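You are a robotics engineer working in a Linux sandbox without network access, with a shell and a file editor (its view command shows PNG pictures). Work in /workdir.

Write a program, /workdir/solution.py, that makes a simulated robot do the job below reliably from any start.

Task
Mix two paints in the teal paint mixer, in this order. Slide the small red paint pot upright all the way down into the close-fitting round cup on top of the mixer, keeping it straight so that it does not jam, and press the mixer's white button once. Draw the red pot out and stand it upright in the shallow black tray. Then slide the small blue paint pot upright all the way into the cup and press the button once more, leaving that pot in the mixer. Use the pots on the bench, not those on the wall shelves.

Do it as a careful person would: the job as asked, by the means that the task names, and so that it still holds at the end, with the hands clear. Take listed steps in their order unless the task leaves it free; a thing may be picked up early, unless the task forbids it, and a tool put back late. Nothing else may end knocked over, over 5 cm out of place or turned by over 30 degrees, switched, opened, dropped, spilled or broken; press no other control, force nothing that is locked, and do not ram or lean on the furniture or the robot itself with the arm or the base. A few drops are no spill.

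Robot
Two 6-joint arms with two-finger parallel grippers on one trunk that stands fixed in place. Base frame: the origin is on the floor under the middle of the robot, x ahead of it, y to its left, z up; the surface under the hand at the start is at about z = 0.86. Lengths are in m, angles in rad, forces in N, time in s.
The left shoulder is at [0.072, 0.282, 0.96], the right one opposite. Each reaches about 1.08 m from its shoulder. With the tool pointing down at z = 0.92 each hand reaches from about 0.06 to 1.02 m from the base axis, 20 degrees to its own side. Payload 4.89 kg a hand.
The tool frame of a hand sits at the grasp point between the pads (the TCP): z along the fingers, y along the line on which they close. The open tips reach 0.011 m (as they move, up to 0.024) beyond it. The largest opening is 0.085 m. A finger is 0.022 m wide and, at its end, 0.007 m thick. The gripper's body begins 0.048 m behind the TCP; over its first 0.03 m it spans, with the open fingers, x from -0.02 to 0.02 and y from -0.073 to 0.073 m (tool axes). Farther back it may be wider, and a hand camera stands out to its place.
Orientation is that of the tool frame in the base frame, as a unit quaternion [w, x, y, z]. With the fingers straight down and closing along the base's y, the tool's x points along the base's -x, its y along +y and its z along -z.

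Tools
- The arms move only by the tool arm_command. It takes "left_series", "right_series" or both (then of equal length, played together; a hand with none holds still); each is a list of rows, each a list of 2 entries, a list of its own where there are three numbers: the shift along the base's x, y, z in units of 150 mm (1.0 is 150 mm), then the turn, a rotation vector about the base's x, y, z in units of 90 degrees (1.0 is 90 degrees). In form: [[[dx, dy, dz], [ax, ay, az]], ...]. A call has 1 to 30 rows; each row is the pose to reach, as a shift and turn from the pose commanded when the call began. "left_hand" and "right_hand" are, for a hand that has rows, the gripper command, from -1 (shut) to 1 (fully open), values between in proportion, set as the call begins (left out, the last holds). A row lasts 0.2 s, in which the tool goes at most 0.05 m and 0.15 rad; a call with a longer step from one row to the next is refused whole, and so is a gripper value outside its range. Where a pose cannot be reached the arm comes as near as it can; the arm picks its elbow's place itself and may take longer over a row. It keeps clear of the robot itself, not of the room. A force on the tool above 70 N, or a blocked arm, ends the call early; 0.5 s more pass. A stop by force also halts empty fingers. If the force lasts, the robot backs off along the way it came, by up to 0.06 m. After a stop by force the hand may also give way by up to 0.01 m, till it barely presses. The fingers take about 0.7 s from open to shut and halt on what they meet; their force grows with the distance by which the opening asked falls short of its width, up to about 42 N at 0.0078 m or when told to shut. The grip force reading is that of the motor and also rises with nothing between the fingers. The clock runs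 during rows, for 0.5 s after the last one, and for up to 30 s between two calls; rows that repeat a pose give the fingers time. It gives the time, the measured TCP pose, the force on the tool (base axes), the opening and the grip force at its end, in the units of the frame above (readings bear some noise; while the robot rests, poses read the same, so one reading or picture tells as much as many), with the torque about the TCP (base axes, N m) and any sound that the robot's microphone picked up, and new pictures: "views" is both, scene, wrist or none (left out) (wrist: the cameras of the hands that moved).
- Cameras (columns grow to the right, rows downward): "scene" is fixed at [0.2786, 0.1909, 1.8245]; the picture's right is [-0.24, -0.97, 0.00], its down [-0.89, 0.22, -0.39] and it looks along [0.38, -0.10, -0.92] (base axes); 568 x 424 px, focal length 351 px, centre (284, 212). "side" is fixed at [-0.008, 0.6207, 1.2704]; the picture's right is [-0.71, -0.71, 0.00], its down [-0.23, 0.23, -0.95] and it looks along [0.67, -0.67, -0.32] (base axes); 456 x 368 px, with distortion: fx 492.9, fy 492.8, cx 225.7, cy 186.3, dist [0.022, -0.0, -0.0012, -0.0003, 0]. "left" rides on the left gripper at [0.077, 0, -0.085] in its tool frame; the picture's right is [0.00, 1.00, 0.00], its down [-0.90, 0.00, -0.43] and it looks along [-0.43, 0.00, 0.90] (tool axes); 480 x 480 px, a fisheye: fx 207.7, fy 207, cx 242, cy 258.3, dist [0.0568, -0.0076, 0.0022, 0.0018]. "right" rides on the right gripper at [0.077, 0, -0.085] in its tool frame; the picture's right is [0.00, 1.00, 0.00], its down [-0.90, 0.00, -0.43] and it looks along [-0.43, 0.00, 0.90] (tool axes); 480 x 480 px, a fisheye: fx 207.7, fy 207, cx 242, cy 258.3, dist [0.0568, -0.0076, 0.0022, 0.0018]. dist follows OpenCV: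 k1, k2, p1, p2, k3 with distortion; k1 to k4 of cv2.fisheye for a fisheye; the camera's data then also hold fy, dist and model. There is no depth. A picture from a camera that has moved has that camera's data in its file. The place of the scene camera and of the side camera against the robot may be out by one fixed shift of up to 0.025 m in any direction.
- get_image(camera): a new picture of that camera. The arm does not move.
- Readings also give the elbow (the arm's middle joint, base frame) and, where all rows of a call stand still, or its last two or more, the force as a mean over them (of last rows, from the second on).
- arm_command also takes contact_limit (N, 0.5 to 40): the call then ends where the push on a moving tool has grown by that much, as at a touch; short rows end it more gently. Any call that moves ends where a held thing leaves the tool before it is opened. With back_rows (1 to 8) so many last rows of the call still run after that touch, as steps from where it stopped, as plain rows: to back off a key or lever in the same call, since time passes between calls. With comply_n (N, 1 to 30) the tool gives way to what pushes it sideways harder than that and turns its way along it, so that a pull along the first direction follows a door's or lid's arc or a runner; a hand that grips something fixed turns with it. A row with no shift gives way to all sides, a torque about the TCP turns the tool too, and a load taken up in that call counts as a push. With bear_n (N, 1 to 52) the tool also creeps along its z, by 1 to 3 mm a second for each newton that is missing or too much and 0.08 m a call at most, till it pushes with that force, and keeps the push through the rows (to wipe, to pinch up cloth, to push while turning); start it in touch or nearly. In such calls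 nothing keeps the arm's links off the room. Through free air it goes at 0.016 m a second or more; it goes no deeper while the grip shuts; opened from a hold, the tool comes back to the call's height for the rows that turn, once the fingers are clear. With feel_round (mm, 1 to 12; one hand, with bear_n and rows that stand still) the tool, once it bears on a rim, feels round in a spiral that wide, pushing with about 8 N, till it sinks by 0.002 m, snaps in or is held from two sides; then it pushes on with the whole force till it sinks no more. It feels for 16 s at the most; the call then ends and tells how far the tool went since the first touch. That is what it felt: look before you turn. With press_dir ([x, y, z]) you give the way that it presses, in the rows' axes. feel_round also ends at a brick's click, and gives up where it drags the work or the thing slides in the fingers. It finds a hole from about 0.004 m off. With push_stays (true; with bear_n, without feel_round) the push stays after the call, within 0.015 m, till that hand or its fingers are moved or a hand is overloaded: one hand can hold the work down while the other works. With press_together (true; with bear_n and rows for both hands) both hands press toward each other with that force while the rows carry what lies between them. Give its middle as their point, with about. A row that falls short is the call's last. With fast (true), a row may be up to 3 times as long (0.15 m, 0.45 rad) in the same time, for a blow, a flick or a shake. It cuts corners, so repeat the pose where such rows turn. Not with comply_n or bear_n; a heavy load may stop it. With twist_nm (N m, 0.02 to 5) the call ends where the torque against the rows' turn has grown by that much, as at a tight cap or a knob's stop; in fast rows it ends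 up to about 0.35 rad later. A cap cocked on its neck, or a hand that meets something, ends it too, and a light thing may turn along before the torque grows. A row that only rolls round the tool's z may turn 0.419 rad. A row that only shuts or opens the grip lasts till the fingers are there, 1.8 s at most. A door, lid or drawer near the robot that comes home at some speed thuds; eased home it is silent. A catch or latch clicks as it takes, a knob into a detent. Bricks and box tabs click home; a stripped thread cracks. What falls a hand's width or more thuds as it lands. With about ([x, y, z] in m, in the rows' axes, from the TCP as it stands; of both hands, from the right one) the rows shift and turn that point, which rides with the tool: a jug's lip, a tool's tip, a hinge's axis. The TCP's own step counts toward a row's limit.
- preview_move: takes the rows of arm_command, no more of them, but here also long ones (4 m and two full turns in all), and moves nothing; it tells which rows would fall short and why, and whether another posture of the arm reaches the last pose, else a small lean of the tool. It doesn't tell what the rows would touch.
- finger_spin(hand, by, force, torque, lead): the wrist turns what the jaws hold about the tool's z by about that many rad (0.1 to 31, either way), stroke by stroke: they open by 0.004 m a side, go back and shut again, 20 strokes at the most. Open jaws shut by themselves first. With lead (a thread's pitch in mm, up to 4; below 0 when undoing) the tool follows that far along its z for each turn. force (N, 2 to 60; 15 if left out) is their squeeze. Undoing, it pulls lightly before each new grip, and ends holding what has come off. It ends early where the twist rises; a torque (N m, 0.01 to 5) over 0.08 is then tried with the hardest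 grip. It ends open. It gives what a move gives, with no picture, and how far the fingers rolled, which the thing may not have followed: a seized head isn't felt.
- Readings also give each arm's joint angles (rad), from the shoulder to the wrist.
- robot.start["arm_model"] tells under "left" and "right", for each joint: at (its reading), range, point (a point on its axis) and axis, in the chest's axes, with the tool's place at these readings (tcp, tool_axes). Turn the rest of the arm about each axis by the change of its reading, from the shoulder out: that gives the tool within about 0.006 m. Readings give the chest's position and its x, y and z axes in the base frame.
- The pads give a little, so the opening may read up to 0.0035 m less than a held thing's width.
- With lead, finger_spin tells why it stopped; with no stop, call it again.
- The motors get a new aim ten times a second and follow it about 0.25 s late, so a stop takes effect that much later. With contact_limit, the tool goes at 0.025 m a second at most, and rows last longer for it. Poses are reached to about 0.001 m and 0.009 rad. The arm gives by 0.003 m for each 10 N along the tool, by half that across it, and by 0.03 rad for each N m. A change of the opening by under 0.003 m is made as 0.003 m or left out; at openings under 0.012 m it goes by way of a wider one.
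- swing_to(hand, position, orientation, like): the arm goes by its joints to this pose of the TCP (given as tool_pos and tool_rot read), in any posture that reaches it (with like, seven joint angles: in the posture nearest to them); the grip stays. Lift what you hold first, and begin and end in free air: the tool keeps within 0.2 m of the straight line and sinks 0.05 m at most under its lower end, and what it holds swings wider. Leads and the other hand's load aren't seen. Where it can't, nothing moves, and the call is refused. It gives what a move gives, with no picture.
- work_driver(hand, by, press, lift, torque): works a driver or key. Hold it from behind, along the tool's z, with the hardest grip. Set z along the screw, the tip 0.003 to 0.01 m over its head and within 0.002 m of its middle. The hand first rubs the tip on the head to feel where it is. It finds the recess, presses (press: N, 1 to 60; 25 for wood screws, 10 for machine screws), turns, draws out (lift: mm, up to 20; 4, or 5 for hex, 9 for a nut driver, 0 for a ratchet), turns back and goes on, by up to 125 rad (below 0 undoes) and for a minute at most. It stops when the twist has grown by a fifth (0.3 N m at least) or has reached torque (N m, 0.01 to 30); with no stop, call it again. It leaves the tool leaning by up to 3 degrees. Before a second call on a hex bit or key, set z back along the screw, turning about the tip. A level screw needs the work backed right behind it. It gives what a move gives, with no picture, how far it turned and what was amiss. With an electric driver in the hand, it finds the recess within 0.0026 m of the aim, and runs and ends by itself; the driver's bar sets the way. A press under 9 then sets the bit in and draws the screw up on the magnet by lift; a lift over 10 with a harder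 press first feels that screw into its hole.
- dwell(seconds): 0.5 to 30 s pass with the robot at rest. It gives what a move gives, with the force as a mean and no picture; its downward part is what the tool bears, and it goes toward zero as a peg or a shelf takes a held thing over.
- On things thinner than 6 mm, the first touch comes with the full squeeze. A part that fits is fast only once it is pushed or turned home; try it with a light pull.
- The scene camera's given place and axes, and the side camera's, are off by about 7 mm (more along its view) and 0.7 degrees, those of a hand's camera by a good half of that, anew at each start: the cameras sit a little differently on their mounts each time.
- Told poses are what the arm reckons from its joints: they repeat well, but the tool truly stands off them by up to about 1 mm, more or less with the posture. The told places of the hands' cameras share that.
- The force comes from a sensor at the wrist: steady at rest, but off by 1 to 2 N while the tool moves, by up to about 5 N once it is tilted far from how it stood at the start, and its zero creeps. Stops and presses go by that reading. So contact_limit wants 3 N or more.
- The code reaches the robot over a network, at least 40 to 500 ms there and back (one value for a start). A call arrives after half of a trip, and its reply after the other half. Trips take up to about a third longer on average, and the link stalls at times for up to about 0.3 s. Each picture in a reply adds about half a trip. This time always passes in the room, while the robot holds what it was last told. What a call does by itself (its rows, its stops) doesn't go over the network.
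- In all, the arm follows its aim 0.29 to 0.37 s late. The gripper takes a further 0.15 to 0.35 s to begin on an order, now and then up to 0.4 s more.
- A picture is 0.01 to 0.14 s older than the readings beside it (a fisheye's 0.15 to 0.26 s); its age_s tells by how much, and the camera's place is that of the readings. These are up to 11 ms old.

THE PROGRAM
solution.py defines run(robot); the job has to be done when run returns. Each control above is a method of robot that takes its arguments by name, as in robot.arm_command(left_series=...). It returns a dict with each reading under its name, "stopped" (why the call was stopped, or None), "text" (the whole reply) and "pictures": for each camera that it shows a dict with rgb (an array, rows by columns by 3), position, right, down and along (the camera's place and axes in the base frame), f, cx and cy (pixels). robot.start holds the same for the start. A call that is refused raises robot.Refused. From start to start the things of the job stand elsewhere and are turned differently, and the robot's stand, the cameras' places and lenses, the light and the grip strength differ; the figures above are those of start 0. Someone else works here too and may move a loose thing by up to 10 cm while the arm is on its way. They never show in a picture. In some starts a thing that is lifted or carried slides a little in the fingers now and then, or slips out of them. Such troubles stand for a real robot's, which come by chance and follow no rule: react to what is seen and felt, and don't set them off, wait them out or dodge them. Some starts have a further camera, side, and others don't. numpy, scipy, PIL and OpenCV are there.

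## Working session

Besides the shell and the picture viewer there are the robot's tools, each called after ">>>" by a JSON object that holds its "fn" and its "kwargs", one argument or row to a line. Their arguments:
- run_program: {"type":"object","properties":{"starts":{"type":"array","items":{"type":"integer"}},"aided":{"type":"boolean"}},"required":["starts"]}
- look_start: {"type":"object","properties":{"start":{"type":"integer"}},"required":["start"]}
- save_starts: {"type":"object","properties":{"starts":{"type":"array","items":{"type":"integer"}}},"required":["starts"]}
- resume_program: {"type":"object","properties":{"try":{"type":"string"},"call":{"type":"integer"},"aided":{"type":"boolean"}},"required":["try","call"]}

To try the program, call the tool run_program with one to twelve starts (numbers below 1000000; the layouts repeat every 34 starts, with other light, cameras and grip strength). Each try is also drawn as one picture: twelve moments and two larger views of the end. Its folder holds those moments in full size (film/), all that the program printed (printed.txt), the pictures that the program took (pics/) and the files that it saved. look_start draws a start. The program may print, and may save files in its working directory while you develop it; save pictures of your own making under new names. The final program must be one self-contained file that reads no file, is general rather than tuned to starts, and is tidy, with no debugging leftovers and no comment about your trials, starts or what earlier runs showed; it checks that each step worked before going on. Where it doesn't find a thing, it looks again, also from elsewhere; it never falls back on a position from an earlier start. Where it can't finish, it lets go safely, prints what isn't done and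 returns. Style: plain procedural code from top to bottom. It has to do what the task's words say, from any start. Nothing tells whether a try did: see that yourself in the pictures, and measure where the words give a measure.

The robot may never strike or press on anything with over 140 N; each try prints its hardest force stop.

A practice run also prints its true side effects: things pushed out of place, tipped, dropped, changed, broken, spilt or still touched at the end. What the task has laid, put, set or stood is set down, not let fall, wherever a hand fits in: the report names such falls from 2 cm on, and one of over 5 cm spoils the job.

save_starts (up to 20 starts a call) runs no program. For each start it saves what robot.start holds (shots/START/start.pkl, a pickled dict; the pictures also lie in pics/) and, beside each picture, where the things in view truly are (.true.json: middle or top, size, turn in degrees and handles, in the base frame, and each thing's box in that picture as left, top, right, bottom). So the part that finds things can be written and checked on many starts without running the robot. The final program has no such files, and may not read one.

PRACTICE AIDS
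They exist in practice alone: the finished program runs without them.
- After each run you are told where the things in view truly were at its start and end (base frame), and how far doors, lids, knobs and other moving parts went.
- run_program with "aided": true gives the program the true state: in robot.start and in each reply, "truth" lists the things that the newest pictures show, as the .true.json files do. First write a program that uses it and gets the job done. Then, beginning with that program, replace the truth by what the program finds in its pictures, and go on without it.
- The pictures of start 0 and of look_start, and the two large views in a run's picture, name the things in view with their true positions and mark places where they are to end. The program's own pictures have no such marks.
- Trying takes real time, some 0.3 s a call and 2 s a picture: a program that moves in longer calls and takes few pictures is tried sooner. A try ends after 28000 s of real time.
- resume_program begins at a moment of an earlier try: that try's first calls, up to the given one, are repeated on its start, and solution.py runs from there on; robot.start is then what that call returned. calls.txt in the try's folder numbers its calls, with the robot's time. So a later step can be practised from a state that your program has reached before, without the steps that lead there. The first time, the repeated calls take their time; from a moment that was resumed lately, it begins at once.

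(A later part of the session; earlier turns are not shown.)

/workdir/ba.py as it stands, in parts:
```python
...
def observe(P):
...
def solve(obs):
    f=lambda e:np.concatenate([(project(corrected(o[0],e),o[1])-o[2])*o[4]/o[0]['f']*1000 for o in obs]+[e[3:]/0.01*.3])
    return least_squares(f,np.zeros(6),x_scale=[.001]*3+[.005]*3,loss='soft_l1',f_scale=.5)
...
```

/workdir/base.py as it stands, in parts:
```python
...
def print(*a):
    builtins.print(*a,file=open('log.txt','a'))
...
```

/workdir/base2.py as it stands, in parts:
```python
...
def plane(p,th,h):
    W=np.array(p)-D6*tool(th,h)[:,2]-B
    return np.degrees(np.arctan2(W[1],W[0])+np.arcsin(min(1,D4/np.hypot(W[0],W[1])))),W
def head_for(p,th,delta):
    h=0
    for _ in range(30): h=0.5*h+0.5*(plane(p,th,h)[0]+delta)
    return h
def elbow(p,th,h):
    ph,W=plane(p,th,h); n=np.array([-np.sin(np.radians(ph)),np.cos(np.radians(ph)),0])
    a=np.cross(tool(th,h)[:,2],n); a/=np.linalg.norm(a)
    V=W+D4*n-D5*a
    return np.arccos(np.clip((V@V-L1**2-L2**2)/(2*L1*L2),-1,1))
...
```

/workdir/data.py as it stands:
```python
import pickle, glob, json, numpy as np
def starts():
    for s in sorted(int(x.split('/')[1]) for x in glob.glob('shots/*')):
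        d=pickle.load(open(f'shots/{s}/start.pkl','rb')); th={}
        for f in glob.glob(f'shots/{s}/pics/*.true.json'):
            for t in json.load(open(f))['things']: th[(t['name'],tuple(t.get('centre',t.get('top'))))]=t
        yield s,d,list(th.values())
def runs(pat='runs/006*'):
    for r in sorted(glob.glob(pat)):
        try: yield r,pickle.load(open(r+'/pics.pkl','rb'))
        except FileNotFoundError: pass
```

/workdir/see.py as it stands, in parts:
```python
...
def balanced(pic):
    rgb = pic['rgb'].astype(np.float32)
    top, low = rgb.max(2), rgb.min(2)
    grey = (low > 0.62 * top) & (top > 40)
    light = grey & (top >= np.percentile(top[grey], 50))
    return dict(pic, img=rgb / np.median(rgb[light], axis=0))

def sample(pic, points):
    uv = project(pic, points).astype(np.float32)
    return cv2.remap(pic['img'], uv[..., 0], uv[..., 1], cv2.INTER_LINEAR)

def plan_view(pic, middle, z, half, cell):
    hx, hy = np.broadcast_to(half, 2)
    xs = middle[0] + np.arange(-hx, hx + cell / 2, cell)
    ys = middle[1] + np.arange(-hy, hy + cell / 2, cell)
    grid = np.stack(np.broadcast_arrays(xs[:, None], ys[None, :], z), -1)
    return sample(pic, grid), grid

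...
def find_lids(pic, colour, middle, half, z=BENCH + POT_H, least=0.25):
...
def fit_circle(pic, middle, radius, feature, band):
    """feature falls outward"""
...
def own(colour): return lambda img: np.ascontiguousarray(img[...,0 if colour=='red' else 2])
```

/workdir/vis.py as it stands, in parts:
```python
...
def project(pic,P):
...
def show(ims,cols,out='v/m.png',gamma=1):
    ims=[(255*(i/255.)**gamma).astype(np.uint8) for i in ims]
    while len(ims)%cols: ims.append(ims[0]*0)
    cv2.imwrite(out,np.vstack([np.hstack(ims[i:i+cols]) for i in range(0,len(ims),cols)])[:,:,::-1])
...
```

View /workdir/v/m.png

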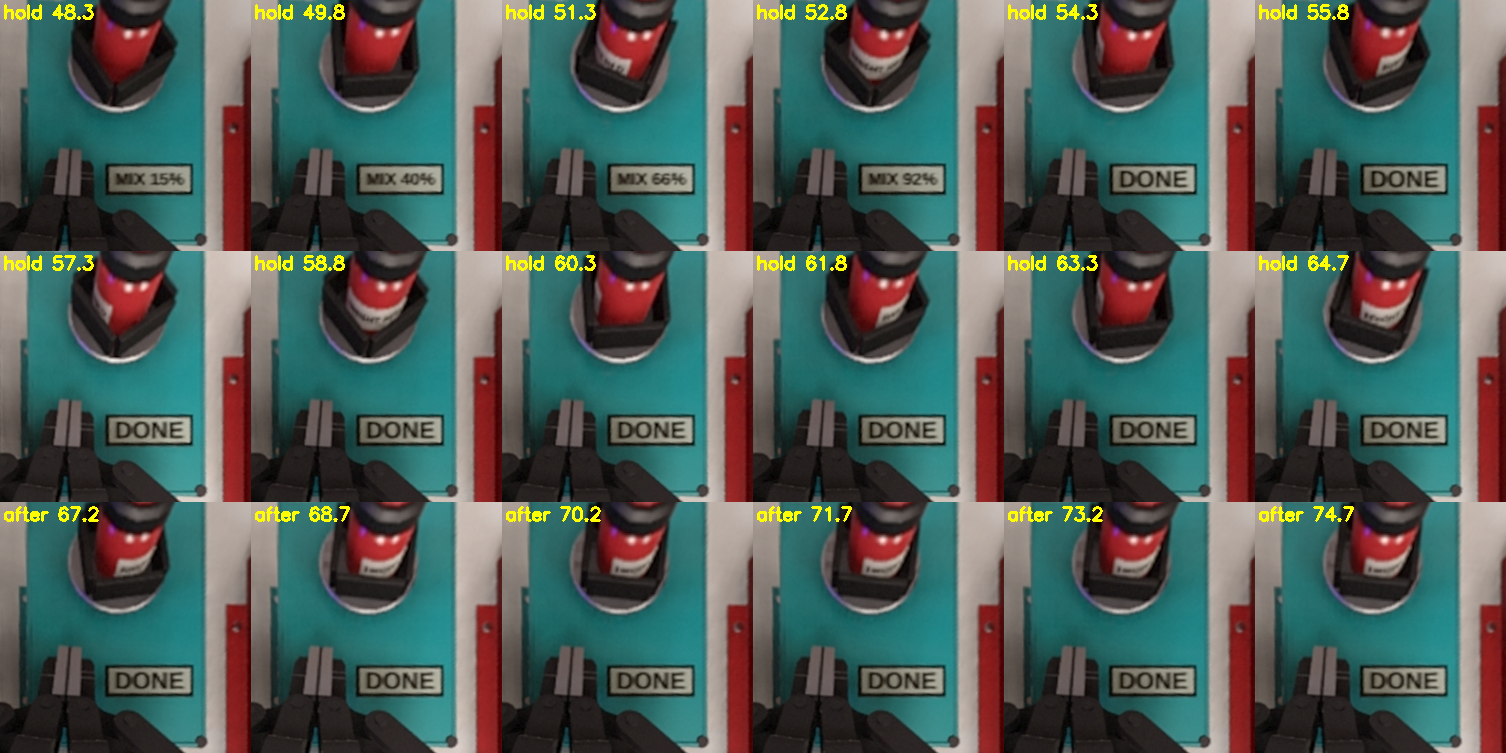

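```bash
cd /workdir && python - <<'E'
import pickle,cv2,numpy as np
from see import *; from data import *
ims=[]
for r,P in runs():
    L=[p for p in P if p['cam']=='left' and p['gap']>0.083]
    print(r,[p['tag'] for p in L])
    M=np.max([balanced(p)['img'].mean(2) for p in L],0)
    p=L[0]; q=p['rot']; R=Rotation.from_quat([q[1],q[2],q[3],q[0]]).as_matrix()
    im=cv2.resize(np.clip(M*200,0,255).astype(np.uint8),None,fx=3,fy=3,interpolation=cv2.INTER_CUBIC); im=np.dstack([im]*3)
    for s in(1,-1):
        for x in(.011,-.011):
            for y in(.0425,.0495):
                for z in(.009,-.026):
                    uv=project(p,np.array(p['pos'])+R@[x,s*y,z]); cv2.circle(im,tuple(((uv+.5)*3).astype(int)),2,(255,0,0) if x>0 else (0,255,0),-1)
    ims.append(im[780:1130,350:1110])
show(ims,2)
E
```

```text
runs/006_start11 ['survey', 'survey', 'gate', 'cup']
runs/006_start14 ['survey', 'survey', 'gate', 'cup']
runs/006_start15 ['survey', 'survey', 'gate', 'cup']
runs/006_start16 ['survey', 'survey', 'gate', 'cup']
runs/006_start17 ['survey', 'survey', 'gate', 'cup']
runs/006_start22 ['survey', 'survey', 'gate', 'cup']
```

View /workdir/v/m.png

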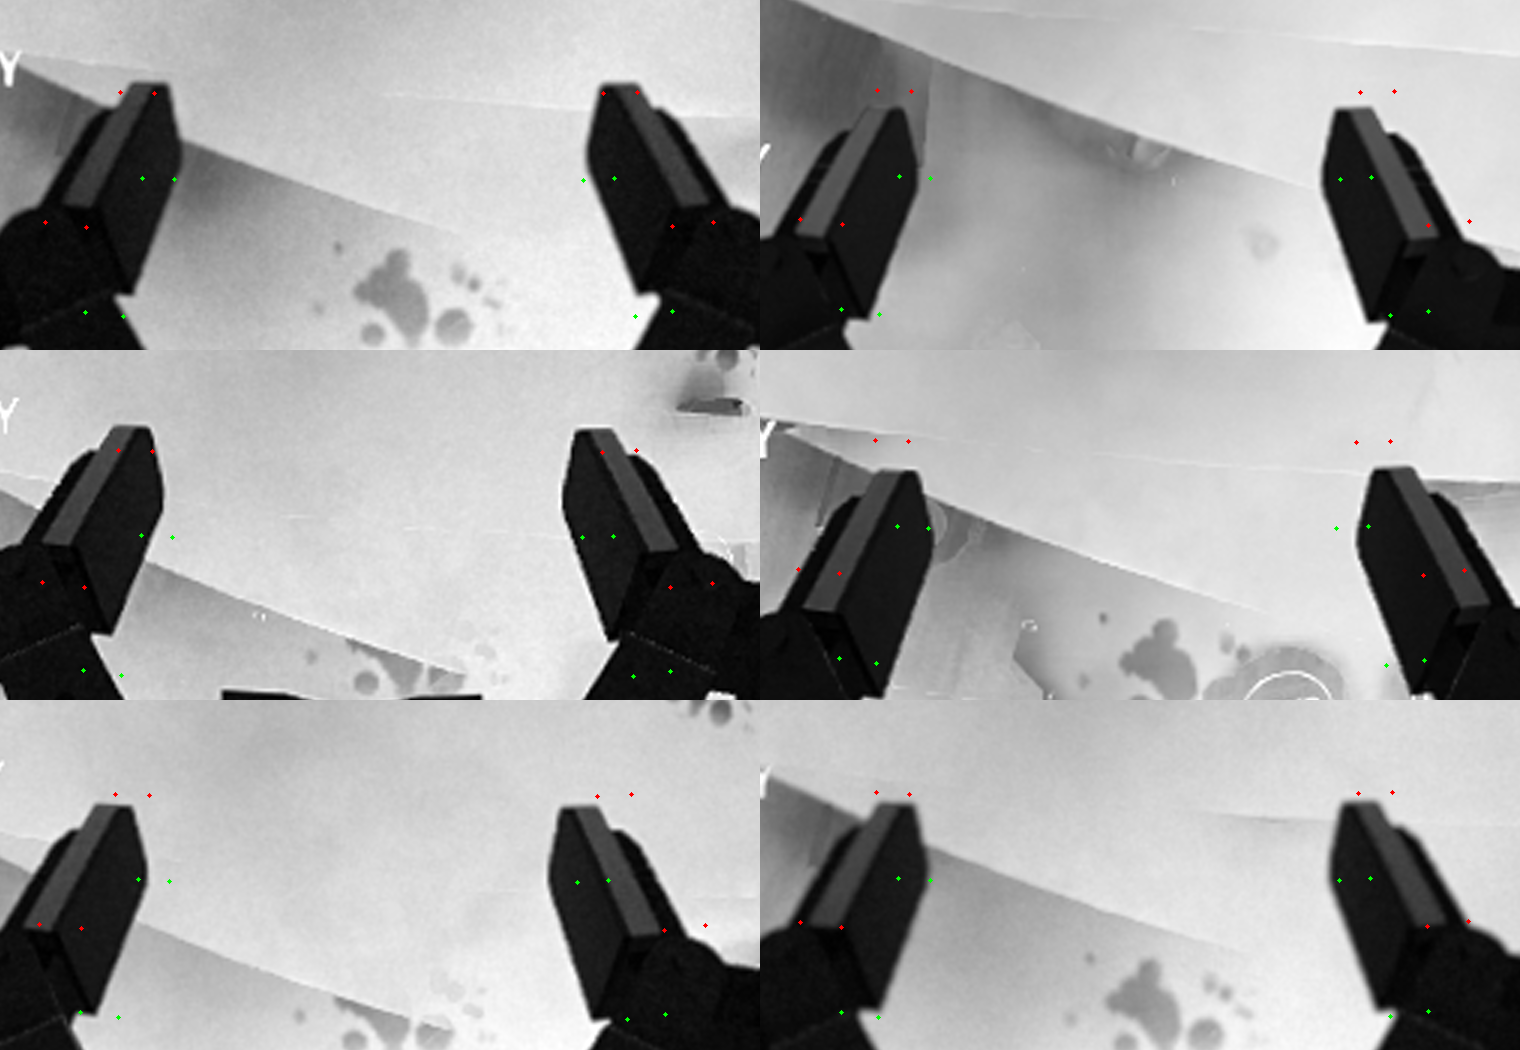

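```bash
cd /workdir && cat > cal.py <<'E'
from see import *; from data import *
import ba, itertools
np.set_printoptions(precision=2,suppress=True,linewidth=200)
def pad_shift(pics,pos,axes,TIP=0.0095,IN=0.0428):
    view=dict(pics[-1],img=np.clip(np.max([p['img'].mean(2) for p in pics],0),0.2,0.6))
    s=np.linspace(0.1,0.9,6)
    edge=np.array([[0.011,IN+0.007*t,TIP] for t in s]+[[0.011-0.022*t,IN,TIP] for t in s]+[[-0.011,IN,TIP-0.035*t] for t in s])
    out=np.array([[0,0,1]]*6+[[0,-1,0]]*12)
    edge,out=np.vstack([edge,edge*[1,-1,1]]),np.vstack([out,out*[1,-1,1]])
    shift=np.zeros(3); steps=np.array(list(itertools.product(range(-6,7),repeat=3)))
    for step,span in ((0.002,0.002),(0.0006,0.001),(0.0002,0.0006)):
        tries=shift+step*steps
        outside,inside=(sample(view,pos+(edge+k*span*out-tries[:,None])@axes.T) for k in(1,-1))
        sc=(outside-inside).mean(1); shift=tries[sc.argmax()]
    return shift,sc.max()
if __name__=='__main__':
  for r,P in runs():
    L=[balanced(p) for p in P if p['cam']=='left' and p['gap']>0.083]
    p=L[-1]; q=p['rot']; R=Rotation.from_quat([q[1],q[2],q[3],q[0]]).as_matrix(); pos=np.array(p['pos'])
    sh,sc=pad_shift(L,pos,R)
    e=ba.solve(ba.observe(P)).x
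    A=np.column_stack([p['right'],p['down'],p['along']])
    w=A@e[3:]; eff=A@e[:3]+np.cross(w,pos-p['position'])
    print(r,sh*1000,round(sc,2),'truth',R.T@eff*1000,'diff',(sh-R.T@eff)*1000)
    for tag in('above','gripped'):
      for p in P:
        if p['tag']!=tag: continue
        pic=balanced(p); q=p['rot']; R=Rotation.from_quat([q[1],q[2],q[3],q[0]]).as_matrix(); pic['position']=pic['position']+R@sh
        t=min([t for t in p['truth'] if t['name']=='bright paint pot'],key=lambda t:np.linalg.norm(np.array(t['centre'])-p['pos']))
        c=np.array(t['centre'])+[0,0,.023]
        best=max([(sc,col,m) for col in('red','blue') for sc,m in find_lids(pic,col,c,0.015,c[2])],default=None,key=lambda a:a[0])
        m,rr,qq=fit_circle(pic,best[2],0.011,own(best[1]),0.003)
        m3=pic['position']+(m-pic['position'])*0.011/rr
        print('    ',tag,(m-c)*1000,(m3-c)*1000,'tool y %.2f'%((m3-p['pos'])@R[:,1]*1000))
E
python cal.py
```

```text
runs/006_start11 [-0.4 -1.6 -4.6] 0.21 truth [-0.29 -0.95 -5.03] diff [-0.11 -0.65  0.43]
     above [0.38 0.19 0.  ] [0.37 0.19 0.58] tool y -0.74
     above [0.79 1.06 0.  ] [0.77 1.06 1.12] tool y -1.18
     above [0.76 1.04 0.  ] [0.73 1.05 1.46] tool y -0.88
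     above [0.12 0.51 0.  ] [ 0.13  0.51 -0.95] tool y -0.70
     gripped [0.07 0.91 0.  ] [ 0.08  0.91 -0.57] tool y -0.34
     gripped [0.63 0.87 0.  ] [ 0.66  0.82 -1.99] tool y -0.08
     gripped [0.11 0.59 0.  ] [ 0.15  0.56 -1.95] tool y -0.30
runs/006_start14 [ 3.6  3.8 -2. ] 0.19 truth [ 3.84  3.72 -1.5 ] diff [-0.24  0.08 -0.5 ]
     above [-0.31 -0.22  0.  ] [-0.25 -0.21 -0.33] tool y -0.38
     above [-0.34  0.46  0.  ] [-0.44  0.45  0.56] tool y -0.11
     above [-0.08  0.31  0.  ] [-0.06  0.31 -0.09] tool y -0.85
     above [-0.36  0.26  0.  ] [-0.18  0.29 -0.97] tool y 0.15
     gripped [-0.68 -0.19  0.  ] [-0.49 -0.17 -0.72] tool y 0.57
     gripped [-0.06  0.05  0.  ] [ 0.22  0.06 -1.02] tool y 0.21
     gripped [-0.46 -0.56  0.  ] [-0.1  -0.52 -1.37] tool y 0.34
runs/006_start15 [-1.2  3.4 -8. ] 0.23 truth [-1.65  3.41 -6.32] diff [ 0.45 -0.01 -1.68]
     above [-0.11 -0.3   0.  ] [-0.08 -0.28 -1.5 ] tool y -0.70
     above [-0.3   0.09  0.  ] [-0.26  0.13 -1.97] tool y -0.03
     above [-0.32  0.31  0.  ] [-0.29  0.32 -1.17] tool y -0.44
     above [-0.1   0.01  0.  ] [-0.05  0.05 -2.19] tool y 0.89
     gripped [-0.62 -0.47  0.  ] [-0.58 -0.43 -1.32] tool y 0.03
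     gripped [-0.44 -0.23  0.  ] [-0.39 -0.19 -1.36] tool y -0.24
     gripped [-0.64  0.05  0.  ] [-0.61  0.09 -1.61] tool y -0.21
runs/006_start16 [ 1.4 -3.   5. ] 0.22 truth [ 0.86 -3.    5.48] diff [ 0.54 -0.   -0.48]
     above [0.03 0.35 0.  ] [-0.01  0.33 -1.38] tool y 0.07
     above [-0.18 -0.58  0.  ] [-0.23 -0.61 -1.32] tool y 2.30
     above [-0.13 -0.66  0.  ] [-0.16 -0.68 -1.11] tool y 0.33
     above [ 0.32 -0.24  0.  ] [ 0.26 -0.3  -2.48] tool y 0.44
     gripped [-0.15  0.8   0.  ] [-0.19  0.76 -1.25] tool y -0.72
     gripped [0.35 0.19 0.  ] [ 0.29  0.18 -1.32] tool y -0.40
     gripped [ 0.36 -0.23  0.  ] [ 0.26 -0.26 -2.28] tool y -0.44
runs/006_start17 [ 3.   5.6 -3.2] 0.22 truth [ 3.82  5.84 -2.89] diff [-0.82 -0.24 -0.31]
     above [-0.72  0.33  0.  ] [-0.73  0.36 -0.74] tool y -0.09
     above [-0.48  0.6   0.  ] [-0.49  0.62 -0.35] tool y 0.25
     above [-0.44  0.83  0.  ] [-0.44  0.82  0.25] tool y -1.06
     above [-0.55  0.34  0.  ] [-0.58  0.41 -1.94] tool y 0.35
     gripped [-0.91  0.12  0.  ] [-0.94  0.2  -1.45] tool y -0.03
     gripped [-0.6   0.28  0.  ] [-0.63  0.34 -1.03] tool y -0.29
     gripped [-1.04  0.51  0.  ] [-1.09  0.6  -1.81] tool y 0.07
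runs/006_start22 [ 4.6  1.8 -1.6] 0.17 truth [ 3.53  1.   -3.67] diff [1.07 0.8  2.07]
     above [ 2.41 -0.46  0.  ] [ 2.42 -0.47  0.65] tool y 0.24
     above [ 1.95 -0.74  0.  ] [ 1.98 -0.76  1.89] tool y 1.20
     above [ 2.04 -0.97  0.  ] [ 2.07 -1.    2.05] tool y 0.81
     above [ 2.08 -0.45  0.  ] [ 2.07 -0.43 -1.11] tool y 0.10
     gripped [ 1.86 -1.11  0.  ] [ 1.86 -1.09 -1.05] tool y 0.91
     gripped [ 1.97 -0.96  0.  ] [ 1.97 -0.96 -0.6 ] tool y 0.82
     gripped [ 1.9  -0.45  0.  ] [ 1.89 -0.44 -1.  ] tool y 0.92
```

```bash
cd /workdir && cat > cal2.py <<'E'
from see import *; from data import *
import ba, itertools
np.set_printoptions(precision=2,suppress=True,linewidth=200)
def pad_shift(pics,pos,axes,TIP=0.0095,IN=0.0428,lo=0,hi=2,last=0.0006):
    view=dict(pics[-1],img=np.clip(np.max([p['img'].mean(2) for p in pics],0),lo,hi))
    s=np.linspace(0.1,0.9,6)
    edge=np.array([[0.011,IN+0.007*t,TIP] for t in s]+[[0.011-0.022*t,IN,TIP] for t in s]+[[-0.011,IN,TIP-0.035*t] for t in s])
    out=np.array([[0,0,1]]*6+[[0,-1,0]]*12)
    edge,out=np.vstack([edge,edge*[1,-1,1]]),np.vstack([out,out*[1,-1,1]])
    shift=np.zeros(3); steps=np.array(list(itertools.product(range(-6,7),repeat=3)))
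    for step,span in ((0.002,0.002),(0.0006,0.001),(0.0002,last)):
        tries=shift+step*steps
        outside,inside=(sample(view,pos+(edge+k*span*out-tries[:,None])@axes.T) for k in(1,-1))
        sc=(outside-inside).mean(1); shift=tries[sc.argmax()]
    return shift,sc.max()
D=[]
for r,P in runs():
    L=[balanced(p) for p in P if p['cam']=='left' and p['gap']>0.083]
    p=L[-1]; q=p['rot']; R=Rotation.from_quat([q[1],q[2],q[3],q[0]]).as_matrix(); pos=np.array(p['pos'])
    e=ba.solve(ba.observe(P)).x
    A=np.column_stack([p['right'],p['down'],p['along']])
    w=A@e[3:]; eff=A@e[:3]+np.cross(w,pos-p['position'])
    D.append((L,pos,R,R.T@eff))
for kw in [dict(),dict(lo=.2,hi=.6),dict(last=0.001),dict(lo=.35),dict(TIP=.0105),dict(TIP=.009),dict(IN=.0425),dict(IN=.0431)]:
    E=np.array([D_[2]@(pad_shift(*D_[:3],**kw)[0]-D_[3])*1000 for D_ in D])
    print(kw,'mean',E.mean(0),'sd',E.std(0),E[-1])
E
python cal2.py
```

```text
{} mean [ 0.78 -0.02  0.59] sd [0.48 0.23 0.74] [ 1.34 -0.1  -0.31]
{'lo': 0.2, 'hi': 0.6} mean [ 0.06 -0.    0.13] sd [0.97 0.48 0.83] [ 2.05 -0.95 -0.97]
{'last': 0.001} mean [0.85 0.01 0.74] sd [0.41 0.21 0.76] [ 1.2  -0.29 -0.15]
{'lo': 0.35} mean [ 0.74 -0.02  1.09] sd [0.46 0.31 0.53] [ 1.06 -0.28  1.01]
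{'TIP': 0.0105} mean [ 1.42 -0.07 -0.17] sd [0.43 0.23 0.77] [ 1.95 -0.14 -1.1 ]
{'TIP': 0.009} mean [ 0.44 -0.03  1.  ] sd [0.45 0.25 0.8 ] [ 0.89 -0.27 -0.4 ]
{'IN': 0.0425} mean [ 0.56 -0.04 -0.12] sd [0.57 0.24 0.84] [ 1.31 -0.3  -1.59]
{'IN': 0.0431} mean [ 0.68 -0.04  1.68] sd [0.55 0.25 0.84] [ 1.27 -0.29  0.41]
```

```bash
cd /workdir && grep -h -E '^(put|press)' runs/006_start1[147]/log.txt | sed -E 's/ T \[.*gap/ gap/; s/ q \[.*\] stop/ stop/' | cut -c1-200; python - <<'E'
from data import *
import numpy as np
print([ (s,[t['yaw'] for t in T if t['name']=='badge tray'][:1]) for s,d,T in starts()])
E
```

```text
put t 35.5 [0.9285, -0.0096, 0.9703] F [-0.2, 2.6, 0.3] gap 0.032 26.1 stop stopped in row 13 (left hand): the force on the tool changed by as much as was asked; the commanded pose now lies on the row
press t 44.0 [0.8594, 0.0203, 0.948] F [-1.0, 2.8, 6.7] gap 0.0 16.2 stop None ['heard: click']
put t 65.9 [0.5134, -0.2529, 0.9078] F [-1.2, 2.4, 1.2] gap 0.032 25.6 stop stopped in row 14 (left hand): the force on the tool changed by as much as was asked; the commanded pose now lies on the row
put t 89.9 [0.9286, -0.009, 0.9703] F [-0.3, 2.9, 0.7] gap 0.032 26.1 stop stopped in row 13 (left hand): the force on the tool changed by as much as was asked; the commanded pose now lies on the row'
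press t 99.3 [0.8589, 0.02, 0.948] F [-0.8, 3.5, 7.8] gap 0.0 16.1 stop None ['heard: click']
put t 38.1 [0.9777, -0.0596, 0.9703] F [0.5, 4.4, 1.7] gap 0.0319 21.2 stop stopped in row 13 (left hand): the force on the tool changed by as much as was asked; the commanded pose now lies on the row
press t 48.3 [0.902, -0.0291, 0.9449] F [0.9, 4.4, 9.7] gap 0.0 12.1 stop None ['heard: click']
put t 71.9 [0.6156, -0.2278, 0.909] F [1.4, 3.9, 1.8] gap 0.0319 22.1 stop stopped in row 14 (left hand): the force on the tool changed by as much as was asked; the commanded pose now lies on the row'
put t 98.0 [0.9777, -0.0594, 0.9703] F [0.2, 3.8, 2.3] gap 0.0328 21.3 stop stopped in row 13 (left hand): the force on the tool changed by as much as was asked; the commanded pose now lies on the row
press t 107.5 [0.9019, -0.0294, 0.9452] F [-2.8, 4.2, 8.8] gap 0.0 11.9 stop None ['heard: click']
put t 36.6 [0.8779, -0.0099, 0.9705] F [-0.2, -1.0, 0.3] gap 0.0324 30.1 stop stopped in row 13 (left hand): the force on the tool changed by as much as was asked; the commanded pose now lies on the r
press t 46.3 [0.8094, 0.0203, 0.9484] F [0.3, -1.5, 6.7] gap 0.0 20.2 stop None ['heard: click']
put t 68.3 [0.4638, -0.2152, 0.9085] F [-0.9, -1.1, 0.2] gap 0.0321 29.8 stop stopped in row 13 (left hand): the force on the tool changed by as much as was asked; the commanded pose now lies on the r
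put t 93.0 [0.878, -0.0099, 0.9742] F [-0.5, -1.6, -0.1] gap 0.0316 29.2 stop stopped in row 12 (left hand): the force on the tool changed by as much as was asked; the commanded pose now lies on the r
press t 102.0 [0.8091, 0.0201, 0.9482] F [0.5, -0.9, 7.9] gap 0.0 20.1 stop None ['heard: click']
[(0, [0.0]), (1, [0.0]), (2, [0.0]), (3, [0.0]), (4, [0.0]), (5, [0.0]), (6, [0.0]), (7, [0.0]), (8, [0.0]), (9, [0.0]), (10, [0.0]), (11, []), (12, [0.0]), (13, []), (14, [0.0]), (15, [0.0]), (16, [0.0]), (17, [0.0]), (18, [0.0]), (19, [0.0]), (20, [0.0]), (21, [0.0]), (22, [0.0]), (23, [0.0]), (24, []), (25, [0.0]), (26, [0.0]), (27, [0.0]), (28, [0.0]), (29, []), (30, []), (31, [0.0]), (32, [0.0]), (33, [0.0])]
```

```bash
cd /workdir && python - <<'E'
from see import *; from data import *
ims=[]
for r,P in runs():
    tr=[t for p in P for t in p['truth'] if t['name']=='badge tray inside'][0]['top']
    cup=[t for p in P for t in p['truth'] if t['name']=='paint mixer cup'][0]['top']
    for tag,cam,c,z in(('survey','left',tr,.875),('','scene',tr,.875),('tray','left',tr,.875),('overtray','left',tr,.875),('intray','left',tr,.875),('gate','left',cup,.926),('cup','left',cup,.926)):
        p=[p for p in P if p['tag']==tag and p['cam']==cam][0]
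        img,g=plan_view(balanced(p),c,z,0.16 if c is tr else 0.107,0.0015 if c is tr else 0.001)
        ims.append(cv2.resize(np.clip(img[::-1,::-1]*200,0,255).astype(np.uint8),(214,214)))
show(ims,7,gamma=.8)
E
```

```text
(no output)
```

View /workdir/v/m.png

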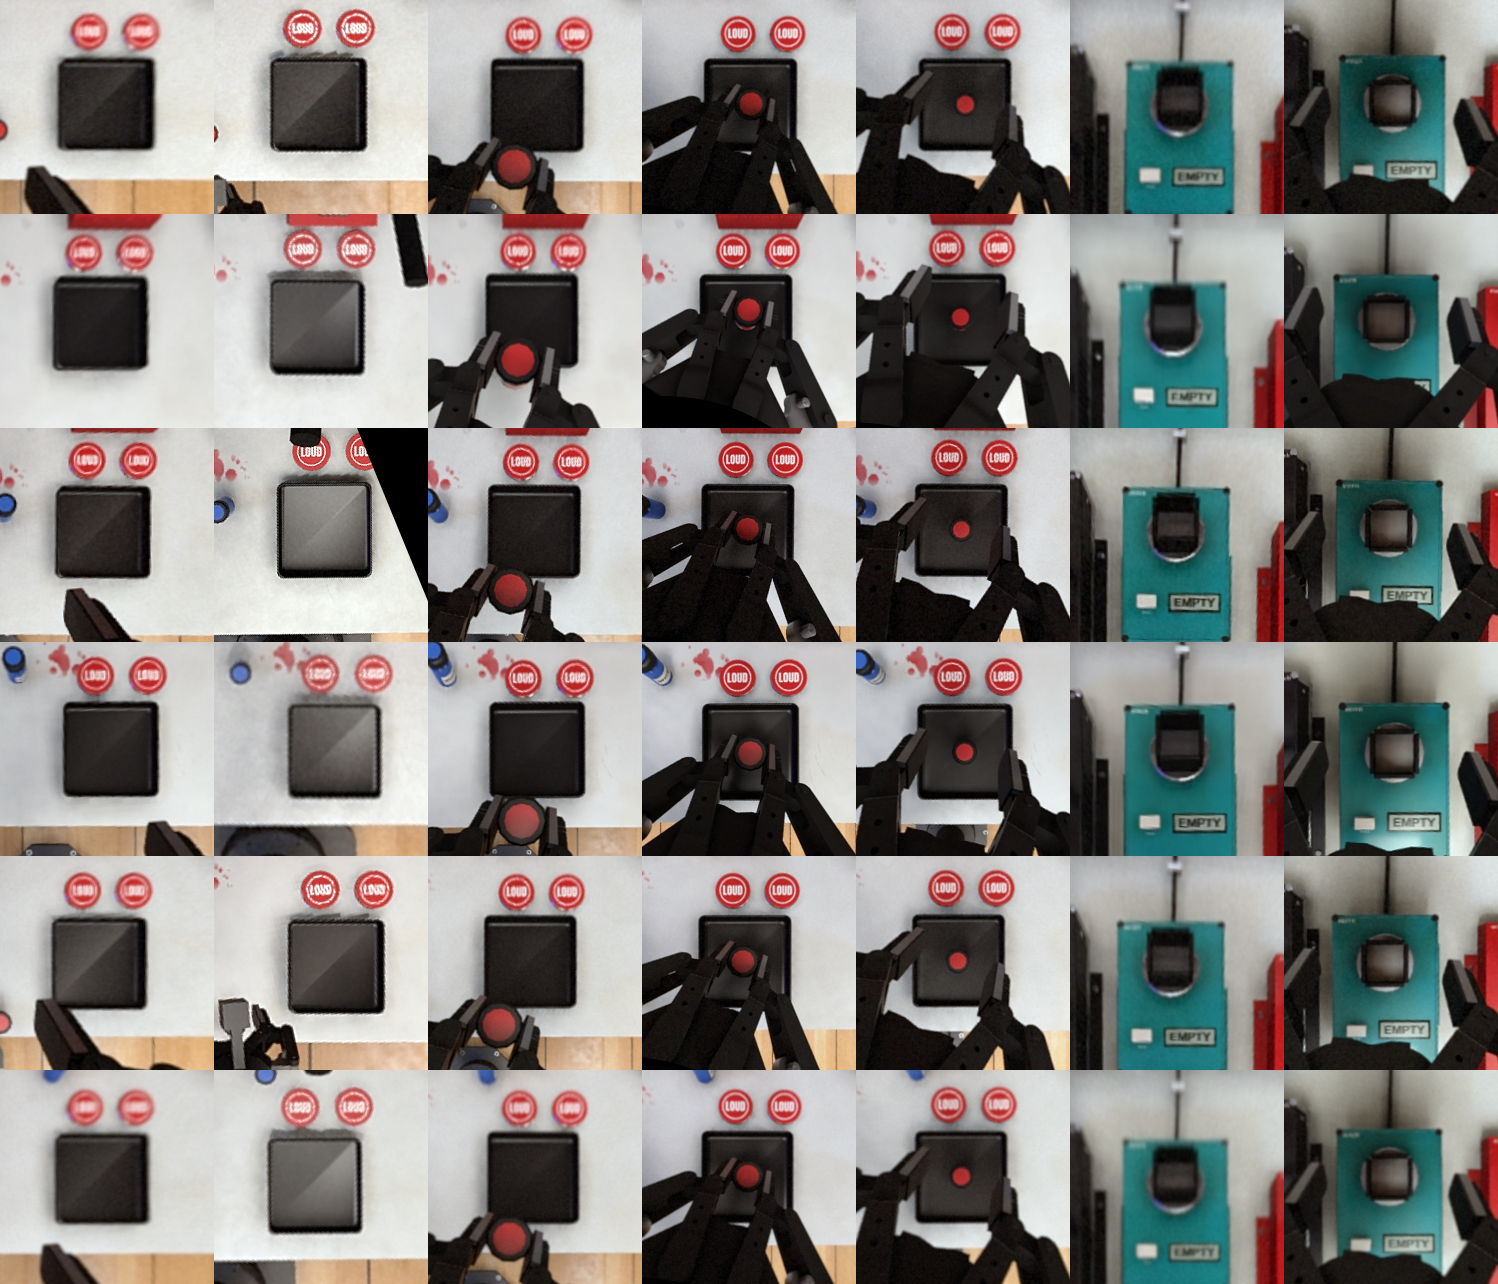

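```bash
cd /workdir && cat pm.py; python - <<'E'
exec(open('base.py').read().split('PICS=[]')[0]); exec(open('base2.py').read())
import builtins
for x in(.885,.935,.985):
  for y in(-.06,-.01,.04):
    cup=np.array([x,y,.926]); out=[]
    for th in(38,42,46,50,54):
        hc=max(-4,head_for(cup+[0,0,.07],th,14)); W=plane(cup+[0,0,.085],th,hc)[1]
        out.append('%d h%.0f e%.2f d%.3f'%(th,hc,elbow(cup+[0,0,.085],th,hc),np.linalg.norm(W)))
    builtins.print(x,y,' | '.join(out))
from data import *
builtins.print({tuple(np.round(d['chest position'],3)) for s,d,T in starts()})
builtins.print(next(starts())[1]['arm_model']['left'])
E
```

```text
import sys, glob, cv2, numpy as np
# montage: pm.py out cols scale files...
out,cols,sc=sys.argv[1],int(sys.argv[2]),float(sys.argv[3])
ims=[]
for f in sys.argv[4:]:
    im=cv2.imread(f); c=np.zeros((480,568 if any(('scene' in g) for g in sys.argv[4:]) else 480,3),np.uint8); h,w=min(480,im.shape[0]),min(c.shape[1],im.shape[1]); c[:h,:w]=im[:h,:w]
    c=cv2.resize(c,None,fx=sc,fy=sc,interpolation=cv2.INTER_CUBIC)
    cv2.putText(c,f.split('/')[-1][:-4],(5,20),0,0.6,(0,255,255),2); ims.append(c)
while len(ims)%cols: ims.append(ims[0]*0)
cv2.imwrite(out,np.vstack([np.hstack(ims[i:i+cols]) for i in range(0,len(ims),cols)]))
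0.885 -0.06 38 h-4 e0.78 d0.858 | 42 h-4 e0.85 d0.844 | 46 h-4 e0.90 d0.831 | 50 h-4 e0.95 d0.819 | 54 h-4 e0.98 d0.807
0.885 -0.01 38 h-4 e0.94 d0.832 | 42 h-4 e1.00 d0.818 | 46 h-4 e1.05 d0.804 | 50 h-4 e1.09 d0.791 | 54 h-4 e1.12 d0.779
0.885 0.04 38 h-4 e1.06 d0.808 | 42 h-4 e1.12 d0.793 | 46 h-4 e1.16 d0.779 | 50 h-4 e1.20 d0.766 | 54 h-4 e1.23 d0.754
0.935 -0.06 38 h-4 e0.45 d0.898 | 42 h-4 e0.56 d0.884 | 46 h-4 e0.64 d0.871 | 50 h-4 e0.70 d0.858 | 54 h-4 e0.74 d0.847
0.935 -0.01 38 h-4 e0.68 d0.873 | 42 h-4 e0.75 d0.859 | 46 h-4 e0.82 d0.845 | 50 h-4 e0.87 d0.832 | 54 h-4 e0.90 d0.820
0.935 0.04 38 h-4 e0.83 d0.850 | 42 h-4 e0.90 d0.836 | 46 h-4 e0.95 d0.822 | 50 h-4 e1.00 d0.808 | 54 h-4 e1.03 d0.796
0.985 -0.06 38 h-4 e0.00 d0.939 | 42 h-4 e0.00 d0.925 | 46 h-4 e0.00 d0.912 | 50 h-4 e0.26 d0.899 | 54 h-4 e0.36 d0.887
0.985 -0.01 38 h-4 e0.17 d0.915 | 42 h-4 e0.37 d0.901 | 46 h-4 e0.48 d0.887 | 50 h-4 e0.56 d0.874 | 54 h-4 e0.62 d0.862
0.985 0.04 38 h-3 e0.49 d0.894 | 42 h-3 e0.59 d0.879 | 46 h-3 e0.67 d0.865 | 50 h-4 e0.73 d0.852 | 54 h-4 e0.78 d0.839
{(np.float64(0.0), np.float64(0.0), np.float64(0.96))}
{'at': [-0.0843, 0.00646, 0.0, 1.41127, 1.41843, 1.57167, -0.0857], 'range': [[-2.96706, 2.96706], [-1.65806, 1.95477], [0.0, 0.0], [0.03491, 2.86234], [-1.15192, 4.76475], [-2.96706, 2.96706], [-3.05433, 3.05433]], 'point': [[0.06, 0.42, 0.0], [0.0716, 0.2825, 0.0], [0.0716, 0.2825, 0.0], [0.0633, 0.4133, 0.425], [0.4493, 0.4459, 0.4848], [0.46, 0.3193, 0.4848], [0.5597, 0.3279, 0.3849]], 'axis': [[0.0, 0.0, -1.0], [-0.0842, 0.9964, 0.0], [0.0, 0.0, 0.0], [-0.0842, 0.9964, 0.0], [0.0842, -0.9964, 0.0], [0.9964, 0.0842, 0.0008], [-0.0007, -0.001, 1.0]], 'slides': [False, False, False, False, False, False, False], 'tcp': [0.5598, 0.328, 0.2428], 'tool_axes': [[-1.0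, 0.0013, -0.0007], [0.0013, 1.0, 0.001], [0.0007, 0.001, -1.0]]}
```

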